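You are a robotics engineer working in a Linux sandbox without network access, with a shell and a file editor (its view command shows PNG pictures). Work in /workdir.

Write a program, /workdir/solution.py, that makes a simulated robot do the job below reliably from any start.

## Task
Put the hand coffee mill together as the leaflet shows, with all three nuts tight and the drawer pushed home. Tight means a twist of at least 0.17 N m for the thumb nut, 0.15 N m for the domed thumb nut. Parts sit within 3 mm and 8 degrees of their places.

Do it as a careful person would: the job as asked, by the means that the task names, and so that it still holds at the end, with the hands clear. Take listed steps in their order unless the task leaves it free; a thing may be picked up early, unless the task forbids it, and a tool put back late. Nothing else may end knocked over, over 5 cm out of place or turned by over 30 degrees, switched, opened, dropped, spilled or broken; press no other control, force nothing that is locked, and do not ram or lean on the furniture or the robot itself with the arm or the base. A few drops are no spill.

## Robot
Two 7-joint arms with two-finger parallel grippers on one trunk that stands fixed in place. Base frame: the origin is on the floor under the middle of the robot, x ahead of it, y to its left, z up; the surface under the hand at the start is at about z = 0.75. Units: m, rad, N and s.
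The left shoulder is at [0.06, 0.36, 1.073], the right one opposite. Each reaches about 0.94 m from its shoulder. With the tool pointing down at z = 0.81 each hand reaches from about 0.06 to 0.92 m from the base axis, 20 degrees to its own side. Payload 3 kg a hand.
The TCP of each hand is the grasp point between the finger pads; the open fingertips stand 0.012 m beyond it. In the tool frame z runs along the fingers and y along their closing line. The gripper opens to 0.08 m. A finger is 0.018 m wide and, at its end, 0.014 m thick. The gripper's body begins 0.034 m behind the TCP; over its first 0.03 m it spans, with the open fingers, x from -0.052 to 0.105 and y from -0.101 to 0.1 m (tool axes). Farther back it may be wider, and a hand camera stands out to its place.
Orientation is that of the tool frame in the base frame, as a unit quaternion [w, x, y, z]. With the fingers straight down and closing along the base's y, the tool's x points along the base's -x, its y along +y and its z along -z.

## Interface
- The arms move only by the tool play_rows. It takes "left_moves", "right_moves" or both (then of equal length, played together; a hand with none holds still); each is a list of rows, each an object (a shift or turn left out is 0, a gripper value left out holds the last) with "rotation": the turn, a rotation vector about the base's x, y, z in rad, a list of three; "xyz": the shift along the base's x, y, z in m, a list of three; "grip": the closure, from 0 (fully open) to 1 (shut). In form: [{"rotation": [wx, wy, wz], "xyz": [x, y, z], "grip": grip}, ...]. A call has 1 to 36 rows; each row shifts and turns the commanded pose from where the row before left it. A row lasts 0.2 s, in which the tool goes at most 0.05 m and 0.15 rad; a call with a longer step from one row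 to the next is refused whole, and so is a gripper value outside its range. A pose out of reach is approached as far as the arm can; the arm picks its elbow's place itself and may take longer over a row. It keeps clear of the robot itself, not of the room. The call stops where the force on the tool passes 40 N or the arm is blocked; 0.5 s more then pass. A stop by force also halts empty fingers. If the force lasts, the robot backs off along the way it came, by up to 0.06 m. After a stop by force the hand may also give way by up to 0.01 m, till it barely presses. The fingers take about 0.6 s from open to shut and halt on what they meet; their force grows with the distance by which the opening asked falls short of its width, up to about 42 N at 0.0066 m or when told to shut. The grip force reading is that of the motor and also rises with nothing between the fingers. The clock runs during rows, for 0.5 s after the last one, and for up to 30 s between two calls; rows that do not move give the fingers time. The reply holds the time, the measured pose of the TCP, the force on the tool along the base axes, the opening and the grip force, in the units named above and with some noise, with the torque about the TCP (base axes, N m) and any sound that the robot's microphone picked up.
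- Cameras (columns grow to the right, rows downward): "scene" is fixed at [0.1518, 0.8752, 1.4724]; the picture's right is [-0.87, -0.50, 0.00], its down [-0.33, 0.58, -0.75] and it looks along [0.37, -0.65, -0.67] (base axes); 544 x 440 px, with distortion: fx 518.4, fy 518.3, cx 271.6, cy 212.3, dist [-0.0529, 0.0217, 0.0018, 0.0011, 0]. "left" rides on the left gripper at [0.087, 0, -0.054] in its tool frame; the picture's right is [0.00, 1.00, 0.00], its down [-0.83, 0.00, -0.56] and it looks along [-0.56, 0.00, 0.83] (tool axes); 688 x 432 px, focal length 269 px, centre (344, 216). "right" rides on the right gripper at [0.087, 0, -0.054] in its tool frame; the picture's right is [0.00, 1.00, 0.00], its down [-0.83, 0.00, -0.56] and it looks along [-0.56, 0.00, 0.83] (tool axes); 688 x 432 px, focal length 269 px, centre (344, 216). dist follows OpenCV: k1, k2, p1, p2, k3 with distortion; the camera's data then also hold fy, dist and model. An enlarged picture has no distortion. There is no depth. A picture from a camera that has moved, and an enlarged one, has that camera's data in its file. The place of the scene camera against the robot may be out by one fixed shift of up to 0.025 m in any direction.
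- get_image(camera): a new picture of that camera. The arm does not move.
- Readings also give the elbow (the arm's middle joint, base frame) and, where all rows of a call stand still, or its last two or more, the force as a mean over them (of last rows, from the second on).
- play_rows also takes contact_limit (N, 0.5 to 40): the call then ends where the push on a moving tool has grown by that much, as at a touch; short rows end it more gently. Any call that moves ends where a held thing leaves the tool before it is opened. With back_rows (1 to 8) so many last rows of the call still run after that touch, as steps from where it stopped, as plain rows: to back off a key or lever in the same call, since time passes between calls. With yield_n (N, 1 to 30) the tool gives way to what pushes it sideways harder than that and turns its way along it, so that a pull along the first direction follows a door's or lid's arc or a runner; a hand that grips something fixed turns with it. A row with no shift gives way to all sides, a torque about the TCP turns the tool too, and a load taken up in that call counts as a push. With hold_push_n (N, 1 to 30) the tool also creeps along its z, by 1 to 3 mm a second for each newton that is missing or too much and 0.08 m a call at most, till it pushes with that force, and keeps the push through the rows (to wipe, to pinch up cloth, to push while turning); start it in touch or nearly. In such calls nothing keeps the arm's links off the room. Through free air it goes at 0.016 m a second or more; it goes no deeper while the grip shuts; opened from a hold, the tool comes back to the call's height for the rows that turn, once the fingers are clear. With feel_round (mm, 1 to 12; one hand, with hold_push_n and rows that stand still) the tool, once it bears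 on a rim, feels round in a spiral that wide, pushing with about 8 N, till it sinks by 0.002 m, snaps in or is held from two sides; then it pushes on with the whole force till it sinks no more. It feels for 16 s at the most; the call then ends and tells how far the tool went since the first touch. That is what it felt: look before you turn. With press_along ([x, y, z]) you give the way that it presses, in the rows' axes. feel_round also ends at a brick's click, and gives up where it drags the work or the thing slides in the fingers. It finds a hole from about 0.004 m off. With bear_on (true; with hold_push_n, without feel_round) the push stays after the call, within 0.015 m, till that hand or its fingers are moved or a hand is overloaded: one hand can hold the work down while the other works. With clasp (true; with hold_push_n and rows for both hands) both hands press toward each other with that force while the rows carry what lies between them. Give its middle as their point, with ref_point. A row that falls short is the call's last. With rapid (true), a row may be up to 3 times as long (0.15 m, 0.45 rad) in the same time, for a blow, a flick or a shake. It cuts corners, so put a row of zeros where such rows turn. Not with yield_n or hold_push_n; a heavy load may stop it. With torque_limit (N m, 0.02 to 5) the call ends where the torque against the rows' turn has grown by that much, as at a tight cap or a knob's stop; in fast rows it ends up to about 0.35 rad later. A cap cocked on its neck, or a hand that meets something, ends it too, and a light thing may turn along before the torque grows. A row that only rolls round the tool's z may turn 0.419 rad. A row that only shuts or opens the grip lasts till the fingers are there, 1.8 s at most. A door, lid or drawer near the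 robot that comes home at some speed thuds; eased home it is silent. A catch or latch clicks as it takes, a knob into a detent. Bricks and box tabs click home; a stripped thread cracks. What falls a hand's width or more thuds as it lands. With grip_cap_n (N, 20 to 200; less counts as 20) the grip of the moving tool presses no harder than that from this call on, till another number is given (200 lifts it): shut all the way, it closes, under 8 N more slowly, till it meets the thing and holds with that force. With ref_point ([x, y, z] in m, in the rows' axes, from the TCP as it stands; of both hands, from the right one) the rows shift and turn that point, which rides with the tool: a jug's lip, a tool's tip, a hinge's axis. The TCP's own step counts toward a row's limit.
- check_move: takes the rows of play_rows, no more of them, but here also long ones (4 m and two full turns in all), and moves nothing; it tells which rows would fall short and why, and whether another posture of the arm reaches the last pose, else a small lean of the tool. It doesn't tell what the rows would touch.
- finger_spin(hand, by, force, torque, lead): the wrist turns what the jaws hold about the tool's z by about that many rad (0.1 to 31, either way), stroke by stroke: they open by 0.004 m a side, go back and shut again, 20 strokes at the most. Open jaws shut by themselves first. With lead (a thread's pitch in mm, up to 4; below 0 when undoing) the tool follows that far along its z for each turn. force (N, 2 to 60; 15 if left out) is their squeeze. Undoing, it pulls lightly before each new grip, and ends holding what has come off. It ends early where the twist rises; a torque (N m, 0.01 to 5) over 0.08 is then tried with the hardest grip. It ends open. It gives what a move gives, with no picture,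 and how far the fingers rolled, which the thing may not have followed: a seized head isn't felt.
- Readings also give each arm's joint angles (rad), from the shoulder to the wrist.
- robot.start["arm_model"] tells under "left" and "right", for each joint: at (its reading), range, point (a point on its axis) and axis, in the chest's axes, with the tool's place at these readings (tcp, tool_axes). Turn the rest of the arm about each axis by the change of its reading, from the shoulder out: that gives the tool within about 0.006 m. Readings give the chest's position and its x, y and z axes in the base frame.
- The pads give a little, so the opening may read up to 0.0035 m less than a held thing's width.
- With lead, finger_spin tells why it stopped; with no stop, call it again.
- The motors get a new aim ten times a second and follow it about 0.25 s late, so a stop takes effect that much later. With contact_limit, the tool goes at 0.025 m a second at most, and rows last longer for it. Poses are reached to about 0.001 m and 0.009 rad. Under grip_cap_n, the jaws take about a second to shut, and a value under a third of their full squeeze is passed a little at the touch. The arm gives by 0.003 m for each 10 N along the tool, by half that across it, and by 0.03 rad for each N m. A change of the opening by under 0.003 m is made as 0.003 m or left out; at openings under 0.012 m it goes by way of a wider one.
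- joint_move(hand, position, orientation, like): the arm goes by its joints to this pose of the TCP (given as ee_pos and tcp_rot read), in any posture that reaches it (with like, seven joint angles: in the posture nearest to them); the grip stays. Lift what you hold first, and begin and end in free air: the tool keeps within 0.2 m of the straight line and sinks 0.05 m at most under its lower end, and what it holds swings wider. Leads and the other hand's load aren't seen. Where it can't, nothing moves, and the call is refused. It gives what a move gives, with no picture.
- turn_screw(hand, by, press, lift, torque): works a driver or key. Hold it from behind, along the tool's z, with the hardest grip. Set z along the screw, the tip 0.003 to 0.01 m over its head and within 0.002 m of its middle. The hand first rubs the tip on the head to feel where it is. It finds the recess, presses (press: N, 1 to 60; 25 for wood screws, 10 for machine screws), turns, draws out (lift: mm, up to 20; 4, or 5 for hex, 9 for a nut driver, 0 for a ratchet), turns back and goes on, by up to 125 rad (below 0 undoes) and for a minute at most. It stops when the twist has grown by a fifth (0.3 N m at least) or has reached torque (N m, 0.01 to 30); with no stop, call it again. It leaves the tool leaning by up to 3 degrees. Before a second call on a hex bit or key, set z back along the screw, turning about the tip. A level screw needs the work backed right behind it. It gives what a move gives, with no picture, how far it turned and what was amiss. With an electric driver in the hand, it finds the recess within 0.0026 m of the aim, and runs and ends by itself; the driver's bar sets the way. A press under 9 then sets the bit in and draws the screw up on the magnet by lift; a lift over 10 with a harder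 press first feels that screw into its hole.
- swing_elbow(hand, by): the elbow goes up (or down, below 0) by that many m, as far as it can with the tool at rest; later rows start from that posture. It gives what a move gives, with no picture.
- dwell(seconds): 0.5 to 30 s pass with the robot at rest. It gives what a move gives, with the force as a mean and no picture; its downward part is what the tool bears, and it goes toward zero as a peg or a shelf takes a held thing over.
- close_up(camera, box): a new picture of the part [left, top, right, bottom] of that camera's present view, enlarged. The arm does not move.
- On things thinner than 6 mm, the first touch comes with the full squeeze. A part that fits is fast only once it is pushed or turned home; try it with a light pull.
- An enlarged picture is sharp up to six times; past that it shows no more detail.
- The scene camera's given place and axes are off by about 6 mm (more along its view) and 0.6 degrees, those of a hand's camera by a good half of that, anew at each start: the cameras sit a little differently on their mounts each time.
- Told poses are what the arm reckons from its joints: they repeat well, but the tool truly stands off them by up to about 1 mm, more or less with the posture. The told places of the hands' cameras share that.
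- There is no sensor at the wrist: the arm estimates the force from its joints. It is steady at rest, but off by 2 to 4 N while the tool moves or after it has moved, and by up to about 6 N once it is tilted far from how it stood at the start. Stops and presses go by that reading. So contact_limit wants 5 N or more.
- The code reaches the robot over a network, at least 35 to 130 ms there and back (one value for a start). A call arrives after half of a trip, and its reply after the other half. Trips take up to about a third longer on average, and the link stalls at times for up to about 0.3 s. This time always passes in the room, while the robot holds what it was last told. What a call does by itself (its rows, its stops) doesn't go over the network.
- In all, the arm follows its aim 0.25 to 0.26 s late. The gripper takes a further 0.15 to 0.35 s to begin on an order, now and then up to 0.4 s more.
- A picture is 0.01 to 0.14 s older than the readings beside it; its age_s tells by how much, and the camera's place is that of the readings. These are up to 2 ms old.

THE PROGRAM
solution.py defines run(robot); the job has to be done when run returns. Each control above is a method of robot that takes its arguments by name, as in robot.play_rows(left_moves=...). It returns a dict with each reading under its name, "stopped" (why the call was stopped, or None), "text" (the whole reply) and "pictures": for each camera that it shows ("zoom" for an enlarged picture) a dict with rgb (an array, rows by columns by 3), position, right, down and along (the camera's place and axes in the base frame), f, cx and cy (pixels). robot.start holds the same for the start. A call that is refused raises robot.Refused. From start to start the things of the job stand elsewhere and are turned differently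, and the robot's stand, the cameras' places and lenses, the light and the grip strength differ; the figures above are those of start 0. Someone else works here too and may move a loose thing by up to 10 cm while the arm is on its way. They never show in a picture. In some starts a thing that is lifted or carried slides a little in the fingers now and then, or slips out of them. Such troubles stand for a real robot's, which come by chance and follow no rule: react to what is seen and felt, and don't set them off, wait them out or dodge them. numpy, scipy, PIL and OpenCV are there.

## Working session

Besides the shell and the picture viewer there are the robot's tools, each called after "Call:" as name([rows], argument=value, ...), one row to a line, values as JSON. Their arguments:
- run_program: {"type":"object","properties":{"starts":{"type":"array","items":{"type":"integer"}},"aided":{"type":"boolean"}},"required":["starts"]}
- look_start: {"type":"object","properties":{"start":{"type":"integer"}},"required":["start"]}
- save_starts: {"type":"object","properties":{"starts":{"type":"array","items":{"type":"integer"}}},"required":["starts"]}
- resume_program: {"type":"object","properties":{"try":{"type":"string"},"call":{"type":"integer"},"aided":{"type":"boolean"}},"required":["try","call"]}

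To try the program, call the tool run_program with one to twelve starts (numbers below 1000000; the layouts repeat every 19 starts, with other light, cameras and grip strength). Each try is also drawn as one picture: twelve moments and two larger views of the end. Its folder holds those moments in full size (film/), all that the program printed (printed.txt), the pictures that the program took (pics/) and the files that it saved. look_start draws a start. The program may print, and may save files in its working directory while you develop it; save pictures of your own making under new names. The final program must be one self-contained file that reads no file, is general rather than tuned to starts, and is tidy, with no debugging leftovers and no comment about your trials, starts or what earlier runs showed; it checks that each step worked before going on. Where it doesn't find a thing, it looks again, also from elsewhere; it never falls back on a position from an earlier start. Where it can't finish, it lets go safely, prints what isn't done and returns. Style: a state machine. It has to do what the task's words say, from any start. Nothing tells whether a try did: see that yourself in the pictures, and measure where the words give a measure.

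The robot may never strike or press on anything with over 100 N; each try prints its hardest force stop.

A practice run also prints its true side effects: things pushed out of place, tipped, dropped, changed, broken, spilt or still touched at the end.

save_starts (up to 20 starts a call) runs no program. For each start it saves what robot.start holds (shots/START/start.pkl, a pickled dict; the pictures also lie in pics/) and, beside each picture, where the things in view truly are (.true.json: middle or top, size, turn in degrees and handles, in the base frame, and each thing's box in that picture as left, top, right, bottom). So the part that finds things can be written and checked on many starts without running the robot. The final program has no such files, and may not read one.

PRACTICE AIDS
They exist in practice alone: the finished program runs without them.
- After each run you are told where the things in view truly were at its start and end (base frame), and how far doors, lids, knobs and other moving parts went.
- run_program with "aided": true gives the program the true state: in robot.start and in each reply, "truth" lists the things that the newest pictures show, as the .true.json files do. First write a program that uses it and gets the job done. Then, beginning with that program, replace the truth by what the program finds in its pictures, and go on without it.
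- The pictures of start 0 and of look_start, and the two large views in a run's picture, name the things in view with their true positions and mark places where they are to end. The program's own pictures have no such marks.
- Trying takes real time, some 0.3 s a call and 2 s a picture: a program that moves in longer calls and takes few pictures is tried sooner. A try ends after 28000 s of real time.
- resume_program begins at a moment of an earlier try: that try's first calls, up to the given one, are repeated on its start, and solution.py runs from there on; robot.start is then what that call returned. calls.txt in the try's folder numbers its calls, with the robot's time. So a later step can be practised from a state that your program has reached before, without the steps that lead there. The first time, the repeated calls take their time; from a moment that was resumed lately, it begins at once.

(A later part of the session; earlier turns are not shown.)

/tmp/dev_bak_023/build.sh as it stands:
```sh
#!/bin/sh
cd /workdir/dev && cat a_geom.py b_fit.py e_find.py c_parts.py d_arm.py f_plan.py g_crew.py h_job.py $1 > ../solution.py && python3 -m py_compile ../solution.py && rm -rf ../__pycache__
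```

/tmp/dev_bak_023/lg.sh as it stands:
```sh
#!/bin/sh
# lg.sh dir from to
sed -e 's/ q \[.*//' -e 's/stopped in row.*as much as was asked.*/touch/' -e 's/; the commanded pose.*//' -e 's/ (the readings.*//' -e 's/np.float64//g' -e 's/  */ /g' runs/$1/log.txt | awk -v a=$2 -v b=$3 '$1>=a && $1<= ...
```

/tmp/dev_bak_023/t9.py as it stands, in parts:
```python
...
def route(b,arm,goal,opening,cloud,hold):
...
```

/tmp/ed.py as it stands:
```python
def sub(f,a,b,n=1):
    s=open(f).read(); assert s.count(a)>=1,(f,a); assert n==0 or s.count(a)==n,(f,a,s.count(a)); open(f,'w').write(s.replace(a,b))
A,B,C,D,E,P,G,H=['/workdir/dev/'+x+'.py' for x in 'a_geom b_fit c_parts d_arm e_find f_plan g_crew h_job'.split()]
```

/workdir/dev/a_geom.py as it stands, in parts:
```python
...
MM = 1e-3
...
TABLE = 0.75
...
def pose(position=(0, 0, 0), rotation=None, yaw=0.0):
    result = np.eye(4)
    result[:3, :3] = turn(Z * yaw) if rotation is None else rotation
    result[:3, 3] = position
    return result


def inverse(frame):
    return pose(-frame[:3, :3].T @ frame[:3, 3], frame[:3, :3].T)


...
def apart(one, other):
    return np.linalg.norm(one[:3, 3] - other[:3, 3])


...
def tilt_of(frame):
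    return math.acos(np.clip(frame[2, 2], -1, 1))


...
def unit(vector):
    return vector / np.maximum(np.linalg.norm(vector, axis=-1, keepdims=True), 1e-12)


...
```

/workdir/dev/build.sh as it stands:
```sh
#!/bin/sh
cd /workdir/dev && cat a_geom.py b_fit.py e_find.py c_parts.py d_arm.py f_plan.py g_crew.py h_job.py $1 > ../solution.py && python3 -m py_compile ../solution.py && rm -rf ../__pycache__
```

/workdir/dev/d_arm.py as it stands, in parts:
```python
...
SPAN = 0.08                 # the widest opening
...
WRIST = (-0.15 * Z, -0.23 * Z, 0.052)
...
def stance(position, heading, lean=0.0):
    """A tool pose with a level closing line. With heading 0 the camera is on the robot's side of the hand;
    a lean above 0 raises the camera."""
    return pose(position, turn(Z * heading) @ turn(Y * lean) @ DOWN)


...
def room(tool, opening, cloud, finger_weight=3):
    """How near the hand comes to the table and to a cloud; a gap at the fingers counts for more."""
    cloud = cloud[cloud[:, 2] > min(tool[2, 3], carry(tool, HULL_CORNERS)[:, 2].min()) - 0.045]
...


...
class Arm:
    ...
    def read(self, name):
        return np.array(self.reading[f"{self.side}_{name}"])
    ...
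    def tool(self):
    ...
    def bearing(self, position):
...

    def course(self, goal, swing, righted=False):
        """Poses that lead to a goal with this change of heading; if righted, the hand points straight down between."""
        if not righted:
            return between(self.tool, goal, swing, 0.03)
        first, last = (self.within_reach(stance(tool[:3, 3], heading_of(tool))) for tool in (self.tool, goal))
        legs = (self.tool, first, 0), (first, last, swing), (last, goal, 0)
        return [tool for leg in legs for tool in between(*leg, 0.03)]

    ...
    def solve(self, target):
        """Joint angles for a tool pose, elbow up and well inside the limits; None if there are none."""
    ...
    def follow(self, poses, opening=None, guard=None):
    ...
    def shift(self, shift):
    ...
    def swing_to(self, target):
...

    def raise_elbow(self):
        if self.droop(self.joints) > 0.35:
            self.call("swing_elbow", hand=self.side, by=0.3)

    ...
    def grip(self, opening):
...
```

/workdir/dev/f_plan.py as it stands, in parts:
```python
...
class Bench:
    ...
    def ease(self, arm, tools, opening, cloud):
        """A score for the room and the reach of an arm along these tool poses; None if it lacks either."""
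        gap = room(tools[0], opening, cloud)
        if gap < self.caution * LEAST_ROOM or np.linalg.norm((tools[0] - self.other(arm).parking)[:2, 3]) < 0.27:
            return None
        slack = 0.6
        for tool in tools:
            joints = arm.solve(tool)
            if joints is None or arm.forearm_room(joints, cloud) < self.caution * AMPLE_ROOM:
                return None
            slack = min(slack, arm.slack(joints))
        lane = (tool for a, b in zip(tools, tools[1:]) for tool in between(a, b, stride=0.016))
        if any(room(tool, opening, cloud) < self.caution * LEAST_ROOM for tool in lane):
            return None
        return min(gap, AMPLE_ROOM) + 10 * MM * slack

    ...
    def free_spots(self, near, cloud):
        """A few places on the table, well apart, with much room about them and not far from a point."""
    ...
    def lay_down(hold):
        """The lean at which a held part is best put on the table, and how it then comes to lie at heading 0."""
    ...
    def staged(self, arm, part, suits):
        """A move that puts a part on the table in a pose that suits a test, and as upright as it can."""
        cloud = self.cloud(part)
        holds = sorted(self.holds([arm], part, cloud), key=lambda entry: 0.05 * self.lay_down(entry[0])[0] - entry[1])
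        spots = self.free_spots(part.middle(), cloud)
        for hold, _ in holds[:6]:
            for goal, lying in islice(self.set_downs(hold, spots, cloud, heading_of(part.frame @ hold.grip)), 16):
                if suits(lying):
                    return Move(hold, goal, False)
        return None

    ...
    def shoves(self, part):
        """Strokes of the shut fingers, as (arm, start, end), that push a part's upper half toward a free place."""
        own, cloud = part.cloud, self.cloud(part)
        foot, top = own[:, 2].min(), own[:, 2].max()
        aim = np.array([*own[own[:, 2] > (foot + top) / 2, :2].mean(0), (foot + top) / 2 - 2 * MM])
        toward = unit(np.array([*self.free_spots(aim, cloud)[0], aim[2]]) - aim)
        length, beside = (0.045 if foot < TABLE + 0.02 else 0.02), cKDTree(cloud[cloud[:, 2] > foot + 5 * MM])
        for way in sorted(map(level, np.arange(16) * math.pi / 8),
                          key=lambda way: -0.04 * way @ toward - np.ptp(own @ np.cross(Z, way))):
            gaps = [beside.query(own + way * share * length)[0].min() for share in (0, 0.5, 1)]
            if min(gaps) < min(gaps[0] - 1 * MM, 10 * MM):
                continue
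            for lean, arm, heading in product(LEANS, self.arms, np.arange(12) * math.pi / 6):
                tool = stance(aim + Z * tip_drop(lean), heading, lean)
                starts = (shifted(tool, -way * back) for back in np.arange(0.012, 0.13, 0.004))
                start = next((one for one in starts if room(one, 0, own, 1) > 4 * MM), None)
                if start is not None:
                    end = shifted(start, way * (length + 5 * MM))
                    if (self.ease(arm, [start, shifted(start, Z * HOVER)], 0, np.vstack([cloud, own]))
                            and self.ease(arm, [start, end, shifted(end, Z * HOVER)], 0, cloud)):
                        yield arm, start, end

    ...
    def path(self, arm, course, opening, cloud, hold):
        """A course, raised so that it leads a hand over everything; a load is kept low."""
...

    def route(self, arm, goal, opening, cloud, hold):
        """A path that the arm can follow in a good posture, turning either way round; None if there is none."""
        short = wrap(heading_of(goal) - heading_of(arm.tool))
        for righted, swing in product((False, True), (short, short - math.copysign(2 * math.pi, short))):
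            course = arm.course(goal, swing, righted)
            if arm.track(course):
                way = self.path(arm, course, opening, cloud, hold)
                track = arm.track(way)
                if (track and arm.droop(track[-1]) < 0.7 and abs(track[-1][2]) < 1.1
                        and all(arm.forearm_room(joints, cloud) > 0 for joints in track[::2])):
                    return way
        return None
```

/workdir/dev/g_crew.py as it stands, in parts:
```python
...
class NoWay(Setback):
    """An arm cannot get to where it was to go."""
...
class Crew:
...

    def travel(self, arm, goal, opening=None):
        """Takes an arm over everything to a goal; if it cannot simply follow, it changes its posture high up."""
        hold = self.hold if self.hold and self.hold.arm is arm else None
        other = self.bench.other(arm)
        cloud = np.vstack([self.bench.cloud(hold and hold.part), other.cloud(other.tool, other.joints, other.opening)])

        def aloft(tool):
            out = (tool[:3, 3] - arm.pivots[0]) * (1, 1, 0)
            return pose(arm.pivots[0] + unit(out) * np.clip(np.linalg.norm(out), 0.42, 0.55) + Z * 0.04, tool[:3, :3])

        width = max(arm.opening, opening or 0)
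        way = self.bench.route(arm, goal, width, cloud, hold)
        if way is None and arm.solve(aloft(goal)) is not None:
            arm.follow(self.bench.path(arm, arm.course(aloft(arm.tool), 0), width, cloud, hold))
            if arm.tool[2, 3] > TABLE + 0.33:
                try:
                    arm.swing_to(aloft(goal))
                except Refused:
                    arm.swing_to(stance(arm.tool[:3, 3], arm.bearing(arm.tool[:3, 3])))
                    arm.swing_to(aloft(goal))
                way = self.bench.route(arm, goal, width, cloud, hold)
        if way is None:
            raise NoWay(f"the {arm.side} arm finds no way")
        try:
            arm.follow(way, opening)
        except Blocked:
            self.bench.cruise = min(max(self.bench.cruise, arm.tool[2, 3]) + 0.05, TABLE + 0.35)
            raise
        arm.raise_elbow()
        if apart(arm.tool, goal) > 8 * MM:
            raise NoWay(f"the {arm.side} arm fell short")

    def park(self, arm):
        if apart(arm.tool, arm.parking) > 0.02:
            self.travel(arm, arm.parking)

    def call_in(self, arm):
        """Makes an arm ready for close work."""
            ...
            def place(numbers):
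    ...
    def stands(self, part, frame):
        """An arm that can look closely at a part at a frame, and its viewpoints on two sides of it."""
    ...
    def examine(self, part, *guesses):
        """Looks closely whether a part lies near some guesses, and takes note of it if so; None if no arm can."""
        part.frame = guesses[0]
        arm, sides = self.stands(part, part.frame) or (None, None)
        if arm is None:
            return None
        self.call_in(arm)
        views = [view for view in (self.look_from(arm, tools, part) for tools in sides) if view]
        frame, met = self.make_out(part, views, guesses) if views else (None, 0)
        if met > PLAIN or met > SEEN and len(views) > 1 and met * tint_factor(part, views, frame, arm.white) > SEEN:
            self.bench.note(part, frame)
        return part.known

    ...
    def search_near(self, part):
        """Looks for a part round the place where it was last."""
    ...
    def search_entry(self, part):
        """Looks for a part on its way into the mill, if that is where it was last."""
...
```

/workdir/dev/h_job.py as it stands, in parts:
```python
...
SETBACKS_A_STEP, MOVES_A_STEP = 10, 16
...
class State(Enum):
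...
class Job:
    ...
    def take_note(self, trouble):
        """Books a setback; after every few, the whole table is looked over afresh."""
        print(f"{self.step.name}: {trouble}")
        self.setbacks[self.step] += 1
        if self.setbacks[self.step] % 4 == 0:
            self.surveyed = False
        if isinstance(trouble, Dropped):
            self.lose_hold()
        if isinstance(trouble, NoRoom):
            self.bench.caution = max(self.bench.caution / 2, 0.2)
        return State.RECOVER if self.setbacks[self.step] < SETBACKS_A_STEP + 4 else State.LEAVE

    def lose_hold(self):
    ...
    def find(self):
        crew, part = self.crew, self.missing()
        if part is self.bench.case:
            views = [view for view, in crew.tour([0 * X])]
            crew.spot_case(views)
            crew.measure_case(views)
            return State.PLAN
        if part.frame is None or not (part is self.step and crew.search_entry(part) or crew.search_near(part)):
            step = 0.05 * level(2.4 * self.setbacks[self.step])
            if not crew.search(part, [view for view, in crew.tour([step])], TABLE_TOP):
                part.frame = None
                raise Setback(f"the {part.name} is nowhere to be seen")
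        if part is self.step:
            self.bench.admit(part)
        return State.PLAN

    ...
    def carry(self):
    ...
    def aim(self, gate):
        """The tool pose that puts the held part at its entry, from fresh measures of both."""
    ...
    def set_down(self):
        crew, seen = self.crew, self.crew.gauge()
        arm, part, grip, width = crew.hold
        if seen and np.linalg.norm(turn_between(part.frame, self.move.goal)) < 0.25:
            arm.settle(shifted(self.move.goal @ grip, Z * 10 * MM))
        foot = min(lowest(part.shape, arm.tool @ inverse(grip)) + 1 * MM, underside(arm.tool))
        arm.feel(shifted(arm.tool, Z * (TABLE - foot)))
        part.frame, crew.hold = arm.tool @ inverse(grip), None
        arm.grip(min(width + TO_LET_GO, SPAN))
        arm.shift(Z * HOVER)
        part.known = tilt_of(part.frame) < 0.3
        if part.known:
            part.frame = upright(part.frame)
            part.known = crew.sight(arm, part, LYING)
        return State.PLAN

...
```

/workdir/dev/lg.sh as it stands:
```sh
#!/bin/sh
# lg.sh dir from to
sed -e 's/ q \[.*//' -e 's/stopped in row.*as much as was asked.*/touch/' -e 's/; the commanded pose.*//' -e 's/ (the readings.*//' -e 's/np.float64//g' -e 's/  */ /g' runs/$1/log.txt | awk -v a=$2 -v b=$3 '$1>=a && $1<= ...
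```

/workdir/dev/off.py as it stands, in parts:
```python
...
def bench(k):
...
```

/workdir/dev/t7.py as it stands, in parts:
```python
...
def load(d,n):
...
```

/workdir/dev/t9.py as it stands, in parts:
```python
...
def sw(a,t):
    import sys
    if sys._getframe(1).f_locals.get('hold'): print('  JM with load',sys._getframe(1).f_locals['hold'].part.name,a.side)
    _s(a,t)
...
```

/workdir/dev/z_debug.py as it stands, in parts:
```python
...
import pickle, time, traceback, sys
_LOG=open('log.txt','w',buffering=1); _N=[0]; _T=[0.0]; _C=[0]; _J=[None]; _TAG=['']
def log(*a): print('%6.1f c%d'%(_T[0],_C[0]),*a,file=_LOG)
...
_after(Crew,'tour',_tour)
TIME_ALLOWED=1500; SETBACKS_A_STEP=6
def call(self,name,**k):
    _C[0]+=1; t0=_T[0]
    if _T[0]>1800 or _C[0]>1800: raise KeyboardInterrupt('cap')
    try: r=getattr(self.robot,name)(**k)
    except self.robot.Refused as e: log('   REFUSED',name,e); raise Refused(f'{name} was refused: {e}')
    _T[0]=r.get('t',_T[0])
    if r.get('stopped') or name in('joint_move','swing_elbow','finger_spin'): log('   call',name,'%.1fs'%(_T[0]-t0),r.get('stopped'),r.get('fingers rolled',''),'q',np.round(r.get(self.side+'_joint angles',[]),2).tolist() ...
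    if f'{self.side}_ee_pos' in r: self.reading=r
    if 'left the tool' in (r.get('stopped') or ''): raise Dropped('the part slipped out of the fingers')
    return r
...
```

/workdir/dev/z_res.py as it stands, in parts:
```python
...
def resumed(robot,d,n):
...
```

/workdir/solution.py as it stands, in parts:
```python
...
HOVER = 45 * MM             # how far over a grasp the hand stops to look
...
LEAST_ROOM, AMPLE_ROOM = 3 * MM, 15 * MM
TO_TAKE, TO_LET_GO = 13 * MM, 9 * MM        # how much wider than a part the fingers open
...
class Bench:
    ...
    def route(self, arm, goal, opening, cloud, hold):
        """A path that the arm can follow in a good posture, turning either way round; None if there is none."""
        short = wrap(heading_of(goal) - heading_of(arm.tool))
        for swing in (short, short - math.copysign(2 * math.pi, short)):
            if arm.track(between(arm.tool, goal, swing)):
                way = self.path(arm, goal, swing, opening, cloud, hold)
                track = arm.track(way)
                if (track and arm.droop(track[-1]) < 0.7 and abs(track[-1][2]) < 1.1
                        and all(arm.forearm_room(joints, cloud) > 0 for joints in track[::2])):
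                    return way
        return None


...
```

```bash
cd /workdir && cat > /tmp/e1.py <<'E'
exec(open('/tmp/ed.py').read())
sub(P,'''        toward = unit(np.array([*self.free_spots(aim, cloud)[0], aim[2]]) - aim)
''','''        wish = 0.04 * unit(np.array([*self.free_spots(aim, cloud)[0], aim[2]]) - aim) - (top - foot) * part.frame[:3, 2]
''')
sub(P,'''        for way in sorted(map(level, np.arange(16) * math.pi / 8),
                          key=lambda way: -0.04 * way @ toward - np.ptp(own @ np.cross(Z, way))):
''','''        for way in sorted(map(level, np.arange(16) * math.pi / 8), key=lambda way: -way @ wish - np.ptp(own @ np.cross(Z, way))):
''')
sub(P,'''that push a part's upper half toward a free place."""''','''that push a part's upper half: toward a free place,
        across its length, and so as to tip it onto its foot."""''')
E
python3 /tmp/e1.py; cat dev/z_res.py dev/z_x1.py; ls runs/031_start89/st*.pk | tr '\n' ' '; ls runs/028_start63/st*.pk | tr '\n' ' '; sh dev/lg.sh 031_start89 0 5000 200 | grep -E "SETBACK|FIND|move " | cut -c1-150
```

```text
class _Proxy:
    def __init__(s,robot,start): s._r=robot; s.start=start
    def __getattr__(s,n): return getattr(s._r,n)
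def resumed(robot,d,n):
    d='/workdir/runs/'+d; j=_J[0]=Job(_Proxy(robot,pickle.load(open(d+'/start.pk','rb')))); j._start=j.bench.left.robot.start
    pickle.dump(j._start,open('start.pk','wb'))
    b=j.bench; s=pickle.load(open(f'{d}/st{n:03d}.pk','rb')); b.fixed=s['fixed'].astype(float); j.surveyed=True
    for p,v in zip(b.parts,s['parts']): p.frame,p.known,p.mounted,p.done,p.spoilt=v
    for a,v in zip(b.arms,s['arms']): a.mount,a.calibrated,a.reading=v
    for a in b.arms: a.play([{}])
    _T[0]=max(a.reading['t'] for a in b.arms); _C[0]=n
    j.step=next(p for p in b.parts if not p.done)
    return j

def run(robot):
  try:
    j=resumed(robot,'023_start51',563); b=j.bench; c=j.crew
    b.crank.pinches[0]=Pinch((0,0,5),(Y,),20.9,3.8)
    for k in range(3):
        j.plan(); j.grasp(); arm=c.hold.arm
        if j.move.fitting: break
        j.carry(); j.set_down()
    for k in range(2):
        arm.call('dwell',seconds=4); c.gauge()
    for k in range(2):
        arm.shift(Z*.08); arm.shift(-Z*.08); c.gauge()
    j.carry()
    tool=j.aim(25); tool=shifted(tool,X*1.5*MM); arm.settle(shifted(tool,Z*.025)); arm.feel(tool); c.gauge()
    r=arm.call('play_rows',left_moves=[{}]*2,hold_push_n=8,feel_round=3,press_along=[0,0,-1]); log(r['text'][:900]); c.gauge()
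    log('short',(arm.tool[:3,3]-tool[:3,3])/MM)
  except Exception: log(traceback.format_exc())
runs/031_start89/st046.pk runs/031_start89/st069.pk runs/031_start89/st093.pk runs/031_start89/st111.pk runs/031_start89/st139.pk runs/031_start89/st158.pk runs/031_start89/st182.pk runs/031_start89/st192.pk runs/031_start89/st221.pk runs/031_start89/st258.pk runs/031_start89/st280.pk runs/031_start89/st346.pk runs/031_start89/st368.pk runs/031_start89/st471.pk runs/031_start89/st497.pk runs/031_start89/st520.pk runs/031_start89/st523.pk runs/031_start89/st539.pk runs/031_start89/st545.pk runs/031_start89/st548.pk runs/031_start89/st567.pk runs/031_start89/st573.pk runs/031_start89/st579.pk runs/031_start89/st623.pk runs/031_start89/st625.pk runs/031_start89/st633.pk runs/031_start89/st639.pk runs/031_start89/start.pk runs/028_start63/st046.pk runs/028_start63/st065.pk runs/028_start63/st092.pk runs/028_start63/st126.pk runs/028_start63/st163.pk runs/028_start63/st185.pk runs/028_start63/st253.pk runs/028_start63/st275.pk runs/028_start63/st333.pk runs/028_start63/st357.pk runs/028_start63/st360.pk runs/028_start63/st383.pk runs/028_start63/st394.pk runs/028_start63/st422.pk runs/028_start63/st437.pk runs/028_start63/st453.pk runs/028_start63/st499.pk runs/028_start63/st519.pk runs/028_start63/st533.pk runs/028_start63/start.pk  74.5 c46 FIND spindle
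 123.1 c54 call joint_move 4.3s None 
 165.7 c69 SETBACK the spindle is nowhere to be seen
 165.7 c69 FIND spindle
 229.4 c93 SETBACK the spindle is nowhere to be seen
 229.4 c93 FIND spindle
 247.8 c101 call joint_move 4.2s None 
 278.8 c111 move left spindle at [677.0 533.8 749.8] y0.0 t0.2 h-2.6>-3.1 lean -0.00>0.00 fit cpu 0.5
 307.2 c139 move left ring burr at [489.5 224.0 750.5] y159.6 t0.1 h0.4>-0.6 lean 0.00>0.00 to [480.0 200.0 750.0] y99.6 t0.0 cpu 3.0
 334.1 c158 move right ring burr at [480.0 199.8 750.5] y99.8 t0.0 h-3.0>-3.1 lean 0.80>0.80 fit cpu 0.4
 356.6 c163 call joint_move 6.6s None 
 368.0 c169 call joint_move 2.7s None 
 384.4 c181 SETBACK the fingers did not close on the ring burr as they should
 385.5 c182 FIND ring burr
 419.6 c192 move left ring burr at [435.9 137.8 750.5] y102.2 t0.1 h1.3>-2.1 lean 0.80>0.80 fit cpu 0.6
 460.5 c221 move left hopper at [593.9 471.6 751.6] y91.0 t0.1 h-2.6>-1.8 lean 0.00>0.00 fit cpu 2.4
 514.8 c258 move left first thumb nut at [544.0 113.1 750.2] y0.0 t0.0 h-1.6>-1.8 lean 0.30>0.30 fit cpu 1.2
 719.0 c346 move left second thumb nut at [541.2 349.9 751.1] y0.0 t0.0 h-1.3>-1.5 lean -0.00>0.00 fit cpu 0.3
 962.5 c470 SETBACK the second thumb nut does not go home
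1021.8 c497 move left collar at [538.5 297.3 750.6] y0.0 t0.0 h1.8>0.2 lean 0.55>0.55 fit cpu 1.6
1050.8 c523 move left crank at [723.0 -10.8 749.8] y79.1 t0.1 h1.4>1.3 lean 0.30>0.30 fit cpu 0.2
1063.5 c532 SETBACK the crank does not sit in the fingers as it should
1073.0 c539 FIND crank
1091.8 c548 move left drawer at [474.8 11.3 750.5] y-78.0 t0.1 h-2.9>-2.9 lean 0.00>-0.00 to [336.3 -109.3 750.0] y-78.0 t0.1 cpu 5.4
1117.6 c567 SETBACK no hand can get at it
1117.6 c567 FIND crank
1138.5 c573 SETBACK no hand can get at it
1138.5 c573 FIND crank
1158.2 c579 SETBACK no hand can get at it
1235.8 c623 move left crank at [404.4 207.2 752.1] y-86.8 t0.0 h-1.5>-0.3 lean 0.00>0.00 fit cpu 0.2
1252.2 c625 FIND crank
1258.1 c627 call joint_move 2.3s None 
1268.5 c633 SETBACK no hand can get at it
1268.5 c633 FIND crank
1288.0 c639 SETBACK no hand can get at it
```

```bash
cd /workdir && cat > dev/res.sh <<'E'
#!/bin/sh
# res.sh dir call [extra python]
cat > /workdir/dev/z_x1.py <<EE

def run(robot):
  try:
    j=resumed(robot,'$1',$2); b=j.bench; c=j.crew; j.measured=True
    global TIME_ALLOWED
    TIME_ALLOWED=_T[0]+${4:-300}; _CAP[0]=TIME_ALLOWED+200
    $3
    j.survey0=j.survey
    def first():
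        j.survey=j.survey0; return State.PLAN
    j.survey=first; j.run()
  except BaseException: log(traceback.format_exc())
EE
sh /workdir/dev/build.sh "z_debug.py z_res.py z_x1.py"
E
python3 - <<'E'
exec(open('/tmp/ed.py').read())
Zd='/workdir/dev/z_debug.py'
sub(Zd,"if _T[0]>1800 or _C[0]>1800","if _T[0]>_CAP[0] or _C[0]>1800")
sub(Zd,"_TAG=['']","_TAG=['']; _CAP=[1900]")
sub(Zd,"TIME_ALLOWED=1500; SETBACKS_A_STEP=6","TIME_ALLOWED=1700; SETBACKS_A_STEP=8")
E
sh dev/res.sh 031_start89 545 pass 250; sed -n '543,546p' runs/031_start89/calls.txt
```

```text
543 1084.0 s close_up
544 1087.3 s play_rows
545 1087.4 s close_up
546 1091.8 s play_rows
```

Call:
resume_program(try="031_start89", call=545)

```text
start 89: the program ran to its end; ended at 1139 s after 40 calls; force stops 0; side effects: none; picture: runs/032_start89/film.png
truly, at the start (base frame, m): mill case middle [0.662, 0.209, 0.802], turned -88.0 degrees; burr spindle middle [0.678, 0.533, 0.808], turned 12.0 degrees; ring burr middle [0.489, 0.223, 0.765], turned 159.0 degrees; hopper middle [0.594, 0.47, 0.777], turned 91.0 degrees; thrust collar middle [0.538, 0.296, 0.754], turned 52.0 degrees; crank middle [0.731, 0.03, 0.769], turned 79.0 degrees; grounds drawer middle [0.518, 0.02, 0.771], turned -78.0 degrees; thumb nut middle [0.544, 0.112, 0.759], turned 34.0 degrees; thumb nut middle [0.541, 0.349, 0.759], turned -90.0 degrees; domed thumb nut middle [0.822, -0.082, 0.76], turned 71.0 degrees; vanilla syrup middle [0.628, -0.165, 0.816], turned -84.0 degrees; mint syrup middle [0.558, -0.24, 0.816], turned -87.0 degrees; cherry syrup middle [0.718, -0.245, 0.816], turned -98.0 degrees
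truly, at the end (base frame, m): mill case middle [0.655, 0.217, 0.802], turned -92.0 degrees; burr spindle middle [0.655, 0.216, 0.862], turned -19.0 degrees; ring burr middle [0.655, 0.217, 0.832], turned -91.0 degrees; hopper middle [0.655, 0.216, 0.864], turned 134.0 degrees; thrust collar middle [0.655, 0.217, 0.895], turned -40.0 degrees; crank middle [0.39, 0.2, 0.769], turned 117.0 degrees; grounds drawer middle [0.518, 0.02, 0.771], turned -78.0 degrees; thumb nut middle [0.711, 0.157, 0.85], turned 5.0 degrees; thumb nut middle [0.598, 0.276, 0.85], turned -125.0 degrees; domed thumb nut middle [0.822, -0.082, 0.76], turned 71.0 degrees
crank: the right arm fell short
crank: the right arm fell short
crank: the right arm fell short
crank: the right arm fell short
crank: the right arm fell short
crank: the right arm fell short
crank: the right arm fell short
crank: the right arm fell short
Not done: crank, domed nut, drawer.
```

```bash
cd /workdir && cut -c1-260 runs/032_start89/log.txt | head -40; cat dev/lg.sh
```

```text
1089.0 c545 PLAN crank
1089.0 c545   move right crank at [404.8 209.0 763.4] y-82.5 t161.4 h1.7>2.2 lean -0.45>1.16 to [378.6 203.2 759.7] y118.6 t70.7 cpu 4.0
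1089.0 c545 GRASP crank
1102.8 c548    fit d000 match crank met 0.76 d [ 0.2 -1.3 -0. ] [-0.2 -0.9 -0.2] [405.0 207.7 763.4] y-82.9 t161.5
1105.3 c550    feel short -1.0 F [0.8, -0.9, -0.1] side [-1.   0.5 -0.9]
1108.7 c554    grip 11.4
1109.7 c556    fit d001 match crank met 0.71 d [-0.1  0.1  0.9] [ 0.5 -1.8 -0.4] [405.0 207.7 784.2] y-83.9 t162.4
1109.7 c556 CARRY crank
1116.1 c557    track [ 1.54  1.38 -0.51  0.76 -0.36  1.84 -0.9 ] real [ 1.14  1.4   0.54  0.68 -1.3   2.11 -0.72]
1117.1 c558    call swing_elbow 1.0s None  q [1.14, 1.4, 0.54, 0.68, -1.3, 2.11, -0.72]
1117.1 c558 SET_DOWN crank
1117.1 c559    fit d002 match crank met 0.74 d [-0.   0.1  1.1] [0.5 0.2 0.5] [378.6 204.0 780.5] y119.1 t71.3
1120.4 c563    feel short 21.6 F [2.9, -0.2, 0.2] side [ 0.   0.  21.6]
1121.6 c564    grip 20.5
1122.8 c565 PLAN crank
1122.8 c565 FIND crank
1124.2 c566    track [-0.55 -0.84  0.19  2.58  0.14  1.39 -0.45] real [ 1.08  1.17  0.55  0.87 -1.25  2.17 -0.73]
1125.1 c567    call swing_elbow 0.9s None  q [1.08, 1.17, 0.55, 0.87, -1.25, 2.17, -0.73]
1125.1 c567    travel: the right arm fell short from [370.1 219.7 868.2] y-55.2 t113.0 h2.15 [1.11, 1.29, 0.55, 0.78, -1.27, 2.14, -0.72] to [350.0 -450.0 1150.0] y180.0 t180.0 h-0.00 now [369.7 216.9 919.9] y-55.4 t113.1
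1125.1 c567   SETBACK the right arm fell short
1125.1 c567 RECOVER crank
1125.1 c567 PLAN crank
1125.1 c567 FIND crank
1126.0 c568    track [-0.47 -0.84  0.13  2.59  0.1   1.39 -0.4 ] real [ 1.08  1.17  0.55  0.87 -1.25  2.17 -0.73]
1126.9 c569    call swing_elbow 0.9s None  q [1.08, 1.17, 0.55, 0.87, -1.25, 2.17, -0.73]
1126.9 c569    travel: the right arm fell short from [369.7 216.9 919.9] y-55.4 t113.1 h2.15 [1.08, 1.17, 0.55, 0.87, -1.25, 2.17, -0.73] to [350.0 -450.0 1150.0] y180.0 t180.0 h-0.00 now [369.7 216.9 920.0] y-55.4 t113.1
1126.9 c569   SETBACK the right arm fell short
1126.9 c569 RECOVER crank
1126.9 c569 PLAN crank
1126.9 c569 FIND crank
1127.8 c570    track [-0.47 -0.84  0.13  2.59  0.1   1.39 -0.4 ] real [ 1.08  1.17  0.55  0.87 -1.25  2.17 -0.73]
1128.7 c571    call swing_elbow 0.9s None  q [1.08, 1.17, 0.55, 0.87, -1.25, 2.17, -0.73]
1128.7 c571    travel: the right arm fell short from [369.7 216.9 920.0] y-55.4 t113.1 h2.15 [1.08, 1.17, 0.55, 0.87, -1.25, 2.17, -0.73] to [350.0 -450.0 1150.0] y180.0 t180.0 h-0.00 now [369.7 216.9 920.0] y-55.4 t113.1
1128.7 c571   SETBACK the right arm fell short
1128.7 c571 RECOVER crank
1128.7 c571 PLAN crank
1128.7 c571 FIND crank
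1129.5 c572    track [-0.47 -0.84  0.13  2.59  0.1   1.39 -0.4 ] real [ 1.08  1.17  0.55  0.87 -1.25  2.17 -0.73]
1130.4 c573    call swing_elbow 0.9s None  q [1.08, 1.17, 0.55, 0.87, -1.25, 2.17, -0.73]
1130.4 c573    travel: the right arm fell short from [369.7 216.9 920.0] y-55.4 t113.1 h2.15 [1.08, 1.17, 0.55, 0.87, -1.25, 2.17, -0.73] to [350.0 -450.0 1150.0] y180.0 t180.0 h-0.00 now [369.7 216.9 920.0] y-55.4 t113.1
#!/bin/sh
# lg.sh dir from to
sed -e 's/ q \[.*//' -e 's/stopped in row.*as much as was asked.*/touch/' -e 's/; the commanded pose.*//' -e 's/ (the readings.*//' -e 's/np.float64//g' -e 's/  */ /g' runs/$1/log.txt | awk -v a=$2 -v b=$3 '$1>=a && $1<=b' | grep -v "call play_rows.*touch" | cut -c1-${4:-150}
```

```bash
cd /workdir && cat > /tmp/e1.py <<'E'
exec(open('/tmp/ed.py').read())
s=open(G).read(); a=s.index("    def travel("); b=s.index("    def park(")
s=s[:a]+'''    def travel(self, arm, goal, opening=None):
        """Takes an arm over everything to a goal: as it is, or with the hand righted, or after a change of posture."""
        hold = self.hold if self.hold and self.hold.arm is arm else None
        other, width = self.bench.other(arm), max(arm.opening, opening or 0)
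        cloud = np.vstack([self.bench.cloud(hold and hold.part), other.cloud(other.tool, other.joints, other.opening)])
        for anew, righted in product((False, True), repeat=2):
            if anew and not righted and arm.solve(arm.aloft(goal)) is not None:
                arm.follow(self.bench.path(arm, arm.course(arm.aloft(arm.tool), 0), width, cloud, hold))
                arm.change_posture(arm.aloft(goal))
            way = self.bench.route(arm, goal, righted, width, cloud, hold)
            if way is None:
                continue
            try:
                arm.follow(way, opening)
            except Blocked:
                self.bench.cruise = min(max(self.bench.cruise, arm.tool[2, 3]) + 0.05, TABLE + 0.35)
                raise
            arm.raise_elbow()
            if apart(arm.tool, goal) < 8 * MM:
                return
            if apart(arm.tool, goal) < 0.06:
                break
        raise NoWay(f"the {arm.side} arm finds no way")

'''+s[b:]
open(G,'w').write(s)
sub(D,'''    def course(self, goal''','''    def aloft(self, tool):
        """A tool pose brought to the height of the shoulder, at an easy distance from it."""
        out = (tool[:3, 3] - self.pivots[0]) * (1, 1, 0)
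        return pose(self.pivots[0] + unit(out) * np.clip(np.linalg.norm(out), 0.42, 0.55) + Z * 0.04, tool[:3, :3])

    def course(self, goal''')
sub(D,'''    def raise_elbow(self):''','''    def change_posture(self, target):
        """If the hand is high over everything, takes it by the joints to a pose, if need be by way of a plain one."""
        if self.tool[2, 3] > TABLE + 0.33:
            try:
                self.swing_to(target)
            except Refused:
                self.swing_to(stance(self.tool[:3, 3], self.bearing(self.tool[:3, 3])))
                self.swing_to(target)

    def raise_elbow(self):''')
sub(P,"def route(self, arm, goal, opening, cloud, hold):","def route(self, arm, goal, righted, opening, cloud, hold):")
sub(P,"        for righted, swing in product((False, True), (short, short - math.copysign(2 * math.pi, short))):","        for swing in (short, short - math.copysign(2 * math.pi, short)):")
sub(P,'''        gap = room(tools[0], opening, cloud)
        if gap < self.caution * LEAST_ROOM or np.linalg.norm((tools[0] - self.other(arm).parking)[:2, 3]) < 0.27:
            return None
''','''        gap, hand = room(tools[0], opening, cloud), carry(tools[0], [0 * Z, WRIST[1]])
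        if gap < self.caution * LEAST_ROOM or np.hypot(*(hand - self.other(arm).parking[:3, 3]).T[:2]).min() < 0.27:
            return None
''')
s=open('/workdir/dev/t9.py').read()
s=s.replace("sys._getframe(1).f_locals","sys._getframe(2).f_locals"); open('/workdir/dev/t9.py','w').write(s)
E
python3 /tmp/e1.py; sh dev/res.sh 031_start89 545 pass 120
```

```text
(no output)
```

Call:
resume_program(try="031_start89", call=545)

```text
start 89: the program ran to its end; ended at 1220 s after 69 calls; force stops 0; side effects: none; picture: runs/033_start89/film.png
truly, at the start (base frame, m): mill case middle [0.662, 0.209, 0.802], turned -88.0 degrees; burr spindle middle [0.678, 0.533, 0.808], turned 12.0 degrees; ring burr middle [0.489, 0.223, 0.765], turned 159.0 degrees; hopper middle [0.594, 0.47, 0.777], turned 91.0 degrees; thrust collar middle [0.538, 0.296, 0.754], turned 52.0 degrees; crank middle [0.731, 0.03, 0.769], turned 79.0 degrees; grounds drawer middle [0.518, 0.02, 0.771], turned -78.0 degrees; thumb nut middle [0.544, 0.112, 0.759], turned 34.0 degrees; thumb nut middle [0.541, 0.349, 0.759], turned -90.0 degrees; domed thumb nut middle [0.822, -0.082, 0.76], turned 71.0 degrees; vanilla syrup middle [0.628, -0.165, 0.816], turned -84.0 degrees; mint syrup middle [0.558, -0.24, 0.816], turned -87.0 degrees; cherry syrup middle [0.718, -0.245, 0.816], turned -98.0 degrees
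truly, at the end (base frame, m): mill case middle [0.655, 0.217, 0.802], turned -92.0 degrees; burr spindle middle [0.655, 0.216, 0.862], turned -19.0 degrees; ring burr middle [0.655, 0.217, 0.832], turned -91.0 degrees; hopper middle [0.655, 0.216, 0.864], turned 134.0 degrees; thrust collar middle [0.655, 0.217, 0.895], turned -40.0 degrees; crank middle [0.373, 0.209, 0.764], turned -139.0 degrees; grounds drawer middle [0.518, 0.02, 0.771], turned -78.0 degrees; thumb nut middle [0.711, 0.157, 0.85], turned 5.0 degrees; thumb nut middle [0.598, 0.276, 0.85], turned -125.0 degrees; domed thumb nut middle [0.822, -0.082, 0.76], turned 71.0 degrees
Not done: crank, domed nut, drawer.
```

```bash
cd /workdir && sh dev/lg.sh 033_start89 0 5000 210 | grep -v -E "swing_elbow"
```

```text
1089.1 c545 PLAN crank
1089.1 c545 move right crank at [404.8 209.0 763.4] y-82.5 t161.4 h1.7>2.7 lean -0.45>1.16 to [377.2 202.1 759.7] y148.6 t70.7 cpu 4.4
1089.1 c545 GRASP crank
1103.2 c548 fit d000 match crank met 0.77 d [-0. -1.6 -0.2] [-0.2 -0.8 -0.2] [404.8 207.4 763.2] y-82.9 t161.5
1105.8 c550 feel short -0.2 F [0.1, -0.5, -0.1] side [-0.7 -0.1 -0.2]
1109.5 c554 grip 11.4
1110.5 c556 fit d001 match crank met 0.70 d [-0.7 0.7 0.8] [ 0.6 -2.1 -0.4] [404.3 207.5 784.1] y-84.1 t162.6
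1110.5 c556 CARRY crank
1116.8 c558 SET_DOWN crank
1116.8 c559 fit d002 match crank met 0.74 d [-0.3 0.3 1.1] [0. 0.5 1. ] [376.5 202.4 774.6] y147.4 t72.3
1121.3 c563 feel short 4.4 F [4.2, -0.5, 1.1] side [ 0.2 -0.2 4.4]
1122.5 c564 grip 20.5
1123.3 c565 PLAN crank
1123.3 c565 FIND crank
1124.2 c566 track [ 0.15 -0.88 -0.33 2.58 -0.26 1.43 -0.02] real [ 1.24 0.94 0.15 1.5 -1.2 1.5 -0.66]
1126.4 c568 track [-0.32 -0.83 0.02 2.59 0.01 1.38 -0.31] real [ 1.18 0.82 0.16 1.62 -1. 1.65 -0.54]
1132.8 c570 call joint_move 3.2s None 
1138.2 c573 spot crank 0.13 [441.2 141.0 759.9] y-135.9 t90.0 | 0.09 [440.4 143.6 763.3] y-138.9 t135.6 | 0.07 [238.8 78.3 759.7] y89.4 t69.1 tint [[0.02, 0.05]]
1138.2 c573 spot crank 0.17 [562.2 152.0 848.8] y-0.8 t81.1 | 0.10 [516.9 288.3 886.2] y6.1 t67.9 | 0.09 [615.6 139.4 862.8] y170.6 t97.2 tint [[-0.02, 0.04]]
1148.9 c577 spot crank 0.04 [644.2 131.4 844.7] y-176.0 t64.3 | 0.04 [672.6 135.3 850.3] y-172.4 t85.4 | 0.03 [672.8 158.7 844.0] y-172.6 t64.4 tint [[0.29, -0.14], [-0.03, 0.01]]
1148.9 c577 make_out d003 crank met 0.31 [562.2 152.0 848.8] y-0.8 t81.1 -> [567.2 143.0 839.6] y5.0 t73.3
1159.6 c581 spot crank 0.39 [442.2 140.4 761.1] y-136.8 t90.5 | 0.39 [442.2 140.4 761.0] y-136.7 t89.9 | 0.08 [373.7 81.7 758.9] y55.4 t141.0 tint [[0.12, 0.02], [0.13, 0.05]]
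1159.6 c581 make_out d004 crank met 0.59 [441.2 141.0 759.9] y-135.9 t90.0 -> [442.2 140.4 761.2] y-136.7 t90.8
1159.6 c581 PLAN crank
1159.6 c581 move left crank at [442.2 140.4 761.2] y-136.7 t90.8 h-0.8>-0.8 lean -0.00>0.95 to [418.9 222.5 756.2] y-135.4 t36.4 cpu 1.4
1159.6 c581 GRASP crank
1166.8 c583 fit d005 match crank met 0.65 d [ 0.1 -0.1 0.2] [1.2 0.4 0.6] [442.3 140.3 761.4] y-136.2 t89.6
1169.4 c585 feel short 0.1 F [0.8, 0.1, 1.2] side [-0.9 -0.1 0.2]
1171.6 c587 grip 24.7
1172.6 c589 fit d006 match crank met 0.71 d [0.5 0.1 0.2] [-0.7 0. -0.6] [442.8 140.6 781.8] y-136.8 t90.1
1172.6 c589 CARRY crank
1175.0 c590 SET_DOWN crank
1175.0 c591 fit d007 match crank met 0.75 d [-0.2 0.4 -0.7] [ 0.4 0.5 -0.2] [419.2 223.4 770.6] y-135.6 t35.3
1178.8 c595 feel short 0.7 F [2.0, -1.4, 2.9] side [-0.5 0.5 0.7]
1179.8 c596 grip 34.7
1181.0 c597 PLAN crank
1181.0 c597 FIND crank
1184.2 c599 spot crank 0.16 [588.7 350.2 759.7] y178.2 t69.1 | 0.15 [509.6 349.3 759.8] y3.2 t69.1 | 0.13 [416.2 227.9 749.9] y-138.7 t0.0 tint [[0.08, -0.08]]
1184.2 c599 spot crank 0.16 [562.9 152.8 848.8] y-1.5 t82.7 | 0.08 [649.0 151.6 848.8] y-179.4 t82.0 | 0.06 [605.4 144.0 887.9] y171.6 t98.8 tint [[-0.02, 0.04]]
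1194.2 c603 spot crank 0.12 [495.6 358.9 763.5] y-2.9 t122.6 | 0.11 [640.7 352.6 758.4] y178.9 t71.1 | 0.06 [625.4 369.0 760.9] y-178.0 t64.8 tint [[0.01, -0.04], [0.05, -0.07]]
1194.2 c603 make_out d008 crank met 0.15 [588.7 350.2 759.7] y178.2 t69.1 -> [497.3 362.5 768.4] y-7.5 t111.5
1203.6 c607 spot crank 0.05 [642.3 127.8 848.6] y-176.2 t76.3 | 0.05 [655.3 128.7 846.2] y-176.5 t87.1 | 0.03 [673.6 134.9 849.0] y-172.5 t87.8 tint [[0.29, -0.13], [-0.02, -0.01]]
1203.6 c607 make_out d009 crank met 0.31 [562.9 152.8 848.8] y-1.5 t82.7 -> [569.2 146.6 845.7] y5.2 t83.8
1214.5 c611 spot crank 0.50 [418.2 225.2 760.9] y-138.8 t70.5 | 0.24 [417.1 228.6 753.1] y-138.9 t5.2 | 0.18 [417.7 225.7 763.6] y-140.3 t126.9 tint [[0.16, 0.03], [0.21, 0.01]]
1214.5 c611 make_out d010 crank met 0.68 [416.2 227.9 749.9] y-138.7 t0.0 -> [418.1 225.2 760.9] y-138.8 t70.5
1214.5 c611 PLAN crank
1214.5 c611 LEAVE crank
```

```bash
cd /workdir && cat > /tmp/e1.py <<'E'
exec(open('/tmp/ed.py').read())
sub(P,"0.05 * self.lay_down(entry[0])[0] - entry[1]","0.15 * self.lay_down(entry[0])[0] - entry[1]")
sub(H,'''        part.frame, crew.hold = arm.tool @ inverse(grip), None
        arm.grip(min(width + TO_LET_GO, SPAN))
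        arm.shift(Z * HOVER)
        part.known = tilt_of(part.frame) < 0.3
        if part.known:
''','''        self.lose_hold()
        arm.grip(min(width + TO_LET_GO, SPAN))
        arm.shift(Z * HOVER)
        if tilt_of(part.frame) < 0.3:
''')
sub(H,'''        if part.frame is None or not (part is self.step and crew.search_entry(part) or crew.search_near(part)):
''','''        if part.frame is None or not (part is self.step and crew.search_entry(part)
                                      or crew.examine(part, part.frame) or crew.search_near(part)):
''')
sub(G,'''        part.frame = guesses[0]
        arm, sides = self.stands(part, part.frame) or (None, None)
        if arm is None:
            return None
        self.call_in(arm)
''','''        arm, sides = self.stands(part, guesses[0]) or (None, None)
        if arm is None:
            return None
        part.frame = guesses[0]
        self.call_in(arm)
''')
E
python3 /tmp/e1.py; python3 - <<'E'
import pickle
s=pickle.load(open('/workdir/runs/028_start63/st394.pk','rb')); print([(p[1:4]) for p in s['parts']])
E
sh dev/res.sh 028_start63 394 pass 330
```

```text
[(np.True_, False, True), (np.True_, True, True), (np.True_, True, True), (np.True_, True, True), (np.True_, True, True), (np.True_, True, True), (np.True_, True, True), (np.True_, True, True), (False, False, False), (True, False, False)]
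```

Call:
resume_program(try="028_start63", call=394)

```text
start 63: the program ran to its end; ended at 1001 s after 167 calls; force stops 0; side effects: none; picture: runs/034_start63/film.png
truly, at the start (base frame, m): mill case middle [0.637, 0.263, 0.802], turned 174.0 degrees; burr spindle middle [0.763, 0.351, 0.808], turned 81.0 degrees; ring burr middle [0.601, 0.442, 0.765], turned 147.0 degrees; hopper middle [0.658, 0.597, 0.777], turned 120.0 degrees; thrust collar middle [0.51, 0.36, 0.754], turned 87.0 degrees; crank middle [0.706, 0.038, 0.769], turned 77.0 degrees; grounds drawer middle [0.356, 0.166, 0.771], turned -57.0 degrees; thumb nut middle [0.427, 0.376, 0.759], turned 166.0 degrees; thumb nut middle [0.593, 0.109, 0.759], turned 106.0 degrees; domed thumb nut middle [0.483, 0.093, 0.76], turned -20.0 degrees; vanilla syrup middle [0.628, -0.165, 0.816], turned -84.0 degrees; mint syrup middle [0.558, -0.24, 0.816], turned -87.0 degrees; cherry syrup middle [0.718, -0.245, 0.816], turned -98.0 degrees
truly, at the end (base frame, m): mill case middle [0.633, 0.264, 0.802], turned -171.0 degrees; burr spindle middle [0.632, 0.264, 0.862], turned 92.0 degrees; ring burr middle [0.633, 0.264, 0.832], turned -172.0 degrees; hopper middle [0.632, 0.264, 0.864], turned 54.0 degrees; thrust collar middle [0.632, 0.264, 0.895], turned -38.0 degrees; crank middle [0.588, 0.257, 0.918], turned -172.0 degrees; grounds drawer middle [0.356, 0.166, 0.771], turned -57.0 degrees; thumb nut middle [0.584, 0.198, 0.85], turned 90.0 degrees; thumb nut middle [0.681, 0.33, 0.85], turned -90.0 degrees; domed thumb nut middle [0.631, 0.264, 0.919], turned -171.0 degrees
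domed nut: the part slipped out of the fingers
Not done: drawer.
```

```bash
cd /workdir && sh dev/lg.sh 034_start63 0 760 190 | grep -v -E "swing_elbow" | head -50
```

```text
 632.6 c394 PLAN domed nut
 632.6 c394 FIND domed nut
 641.9 c398 spot domed nut 0.09 [619.4 256.0 912.5] y-0.5 t12.9 | 0.07 [661.7 267.3 928.4] y-79.1 t78.3 | 0.05 [620.9 288.4 928.7] y19.3 t90.8 tint [[0.58, 0.01], [0.27, -0.17]]
 641.9 c398 make_out d000 domed nut met 0.42 [632.2 263.9 915.0] y-81.3 t0.0 -> [638.4 266.1 902.0] y-77.2 t15.2
 651.6 c402 spot domed nut 0.13 [627.6 292.0 928.0] y47.7 t89.9 | 0.08 [620.3 256.5 911.8] y-0.4 t13.0 | 0.08 [662.9 268.0 928.4] y-80.7 t78.1 tint [[0.28, -0.06], [0.25, -0.08]]
 651.6 c402 make_out d001 domed nut met 0.40 [632.2 263.9 915.0] y-81.3 t0.0 -> [625.9 289.5 932.4] y43.7 t84.5
 683.9 c414 spot domed nut 0.15 [648.9 177.6 762.8] y-171.6 t90.0 | 0.11 [609.1 173.3 762.5] y-178.8 t90.0 | 0.11 [808.9 121.0 769.0] y-144.2 t175.9 tint [[0.01, -0.04]]
 683.9 c414 spot domed nut 0.44 [591.8 221.5 841.2] y-0.0 t0.2 | 0.24 [591.3 222.2 849.8] y0.1 t10.1 | 0.13 [690.8 361.6 874.8] y-1.7 t18.7 tint [[0.02, 0.01], [0.08, 0.08]]
 702.1 c418 make_out d002 domed nut met 0.73 [591.8 221.5 841.2] y-0.0 t0.2 -> [592.1 221.8 841.6] y-0.0 t0.8
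 702.1 c418 PLAN domed nut
 702.1 c418 move left domed nut at [592.1 221.8 841.6] y-0.0 t0.8 h0.8>-1.7 lean -0.30>-0.29 fit cpu 5.7
 702.1 c418 GRASP domed nut
 712.3 c420 fit d003 match domed met 0.73 d [-0.7 -0.8 0.8] [0.9 0.7 0. ] rel [46.8 36.2 92.3] y171.3 t0.7
 714.8 c422 feel short 0.1 F [-1.4, 0.0, 0.8] side [-0.1 0.3 0.1]
 718.4 c426 grip 23.8
 719.7 c427 call play_rows 1.3s stopped in row 2 (left hand): the held thing left the tool
 719.7 c427 SETBACK the part slipped out of the fingers
 719.7 c427 RECOVER domed nut
 719.7 c427 PLAN domed nut
 719.7 c427 FIND domed nut
 750.3 c440 spot domed nut 0.14 [802.2 135.1 750.3] y0.0 t0.0 | 0.09 [416.0 398.2 763.9] y157.6 t90.0 | 0.08 [680.0 187.7 762.8] y-173.3 t90.0 tint [[0.01, -0.0], [0.17, 0.06]]
 750.3 c440 spot domed nut 0.38 [590.8 222.1 841.6] y-0.0 t0.8 | 0.34 [591.0 222.4 854.8] y-144.2 t178.3 | 0.21 [590.2 222.6 849.1] y0.1 t5.0 tint [[0.04, 0.01], [0.02, 0.03]]
```

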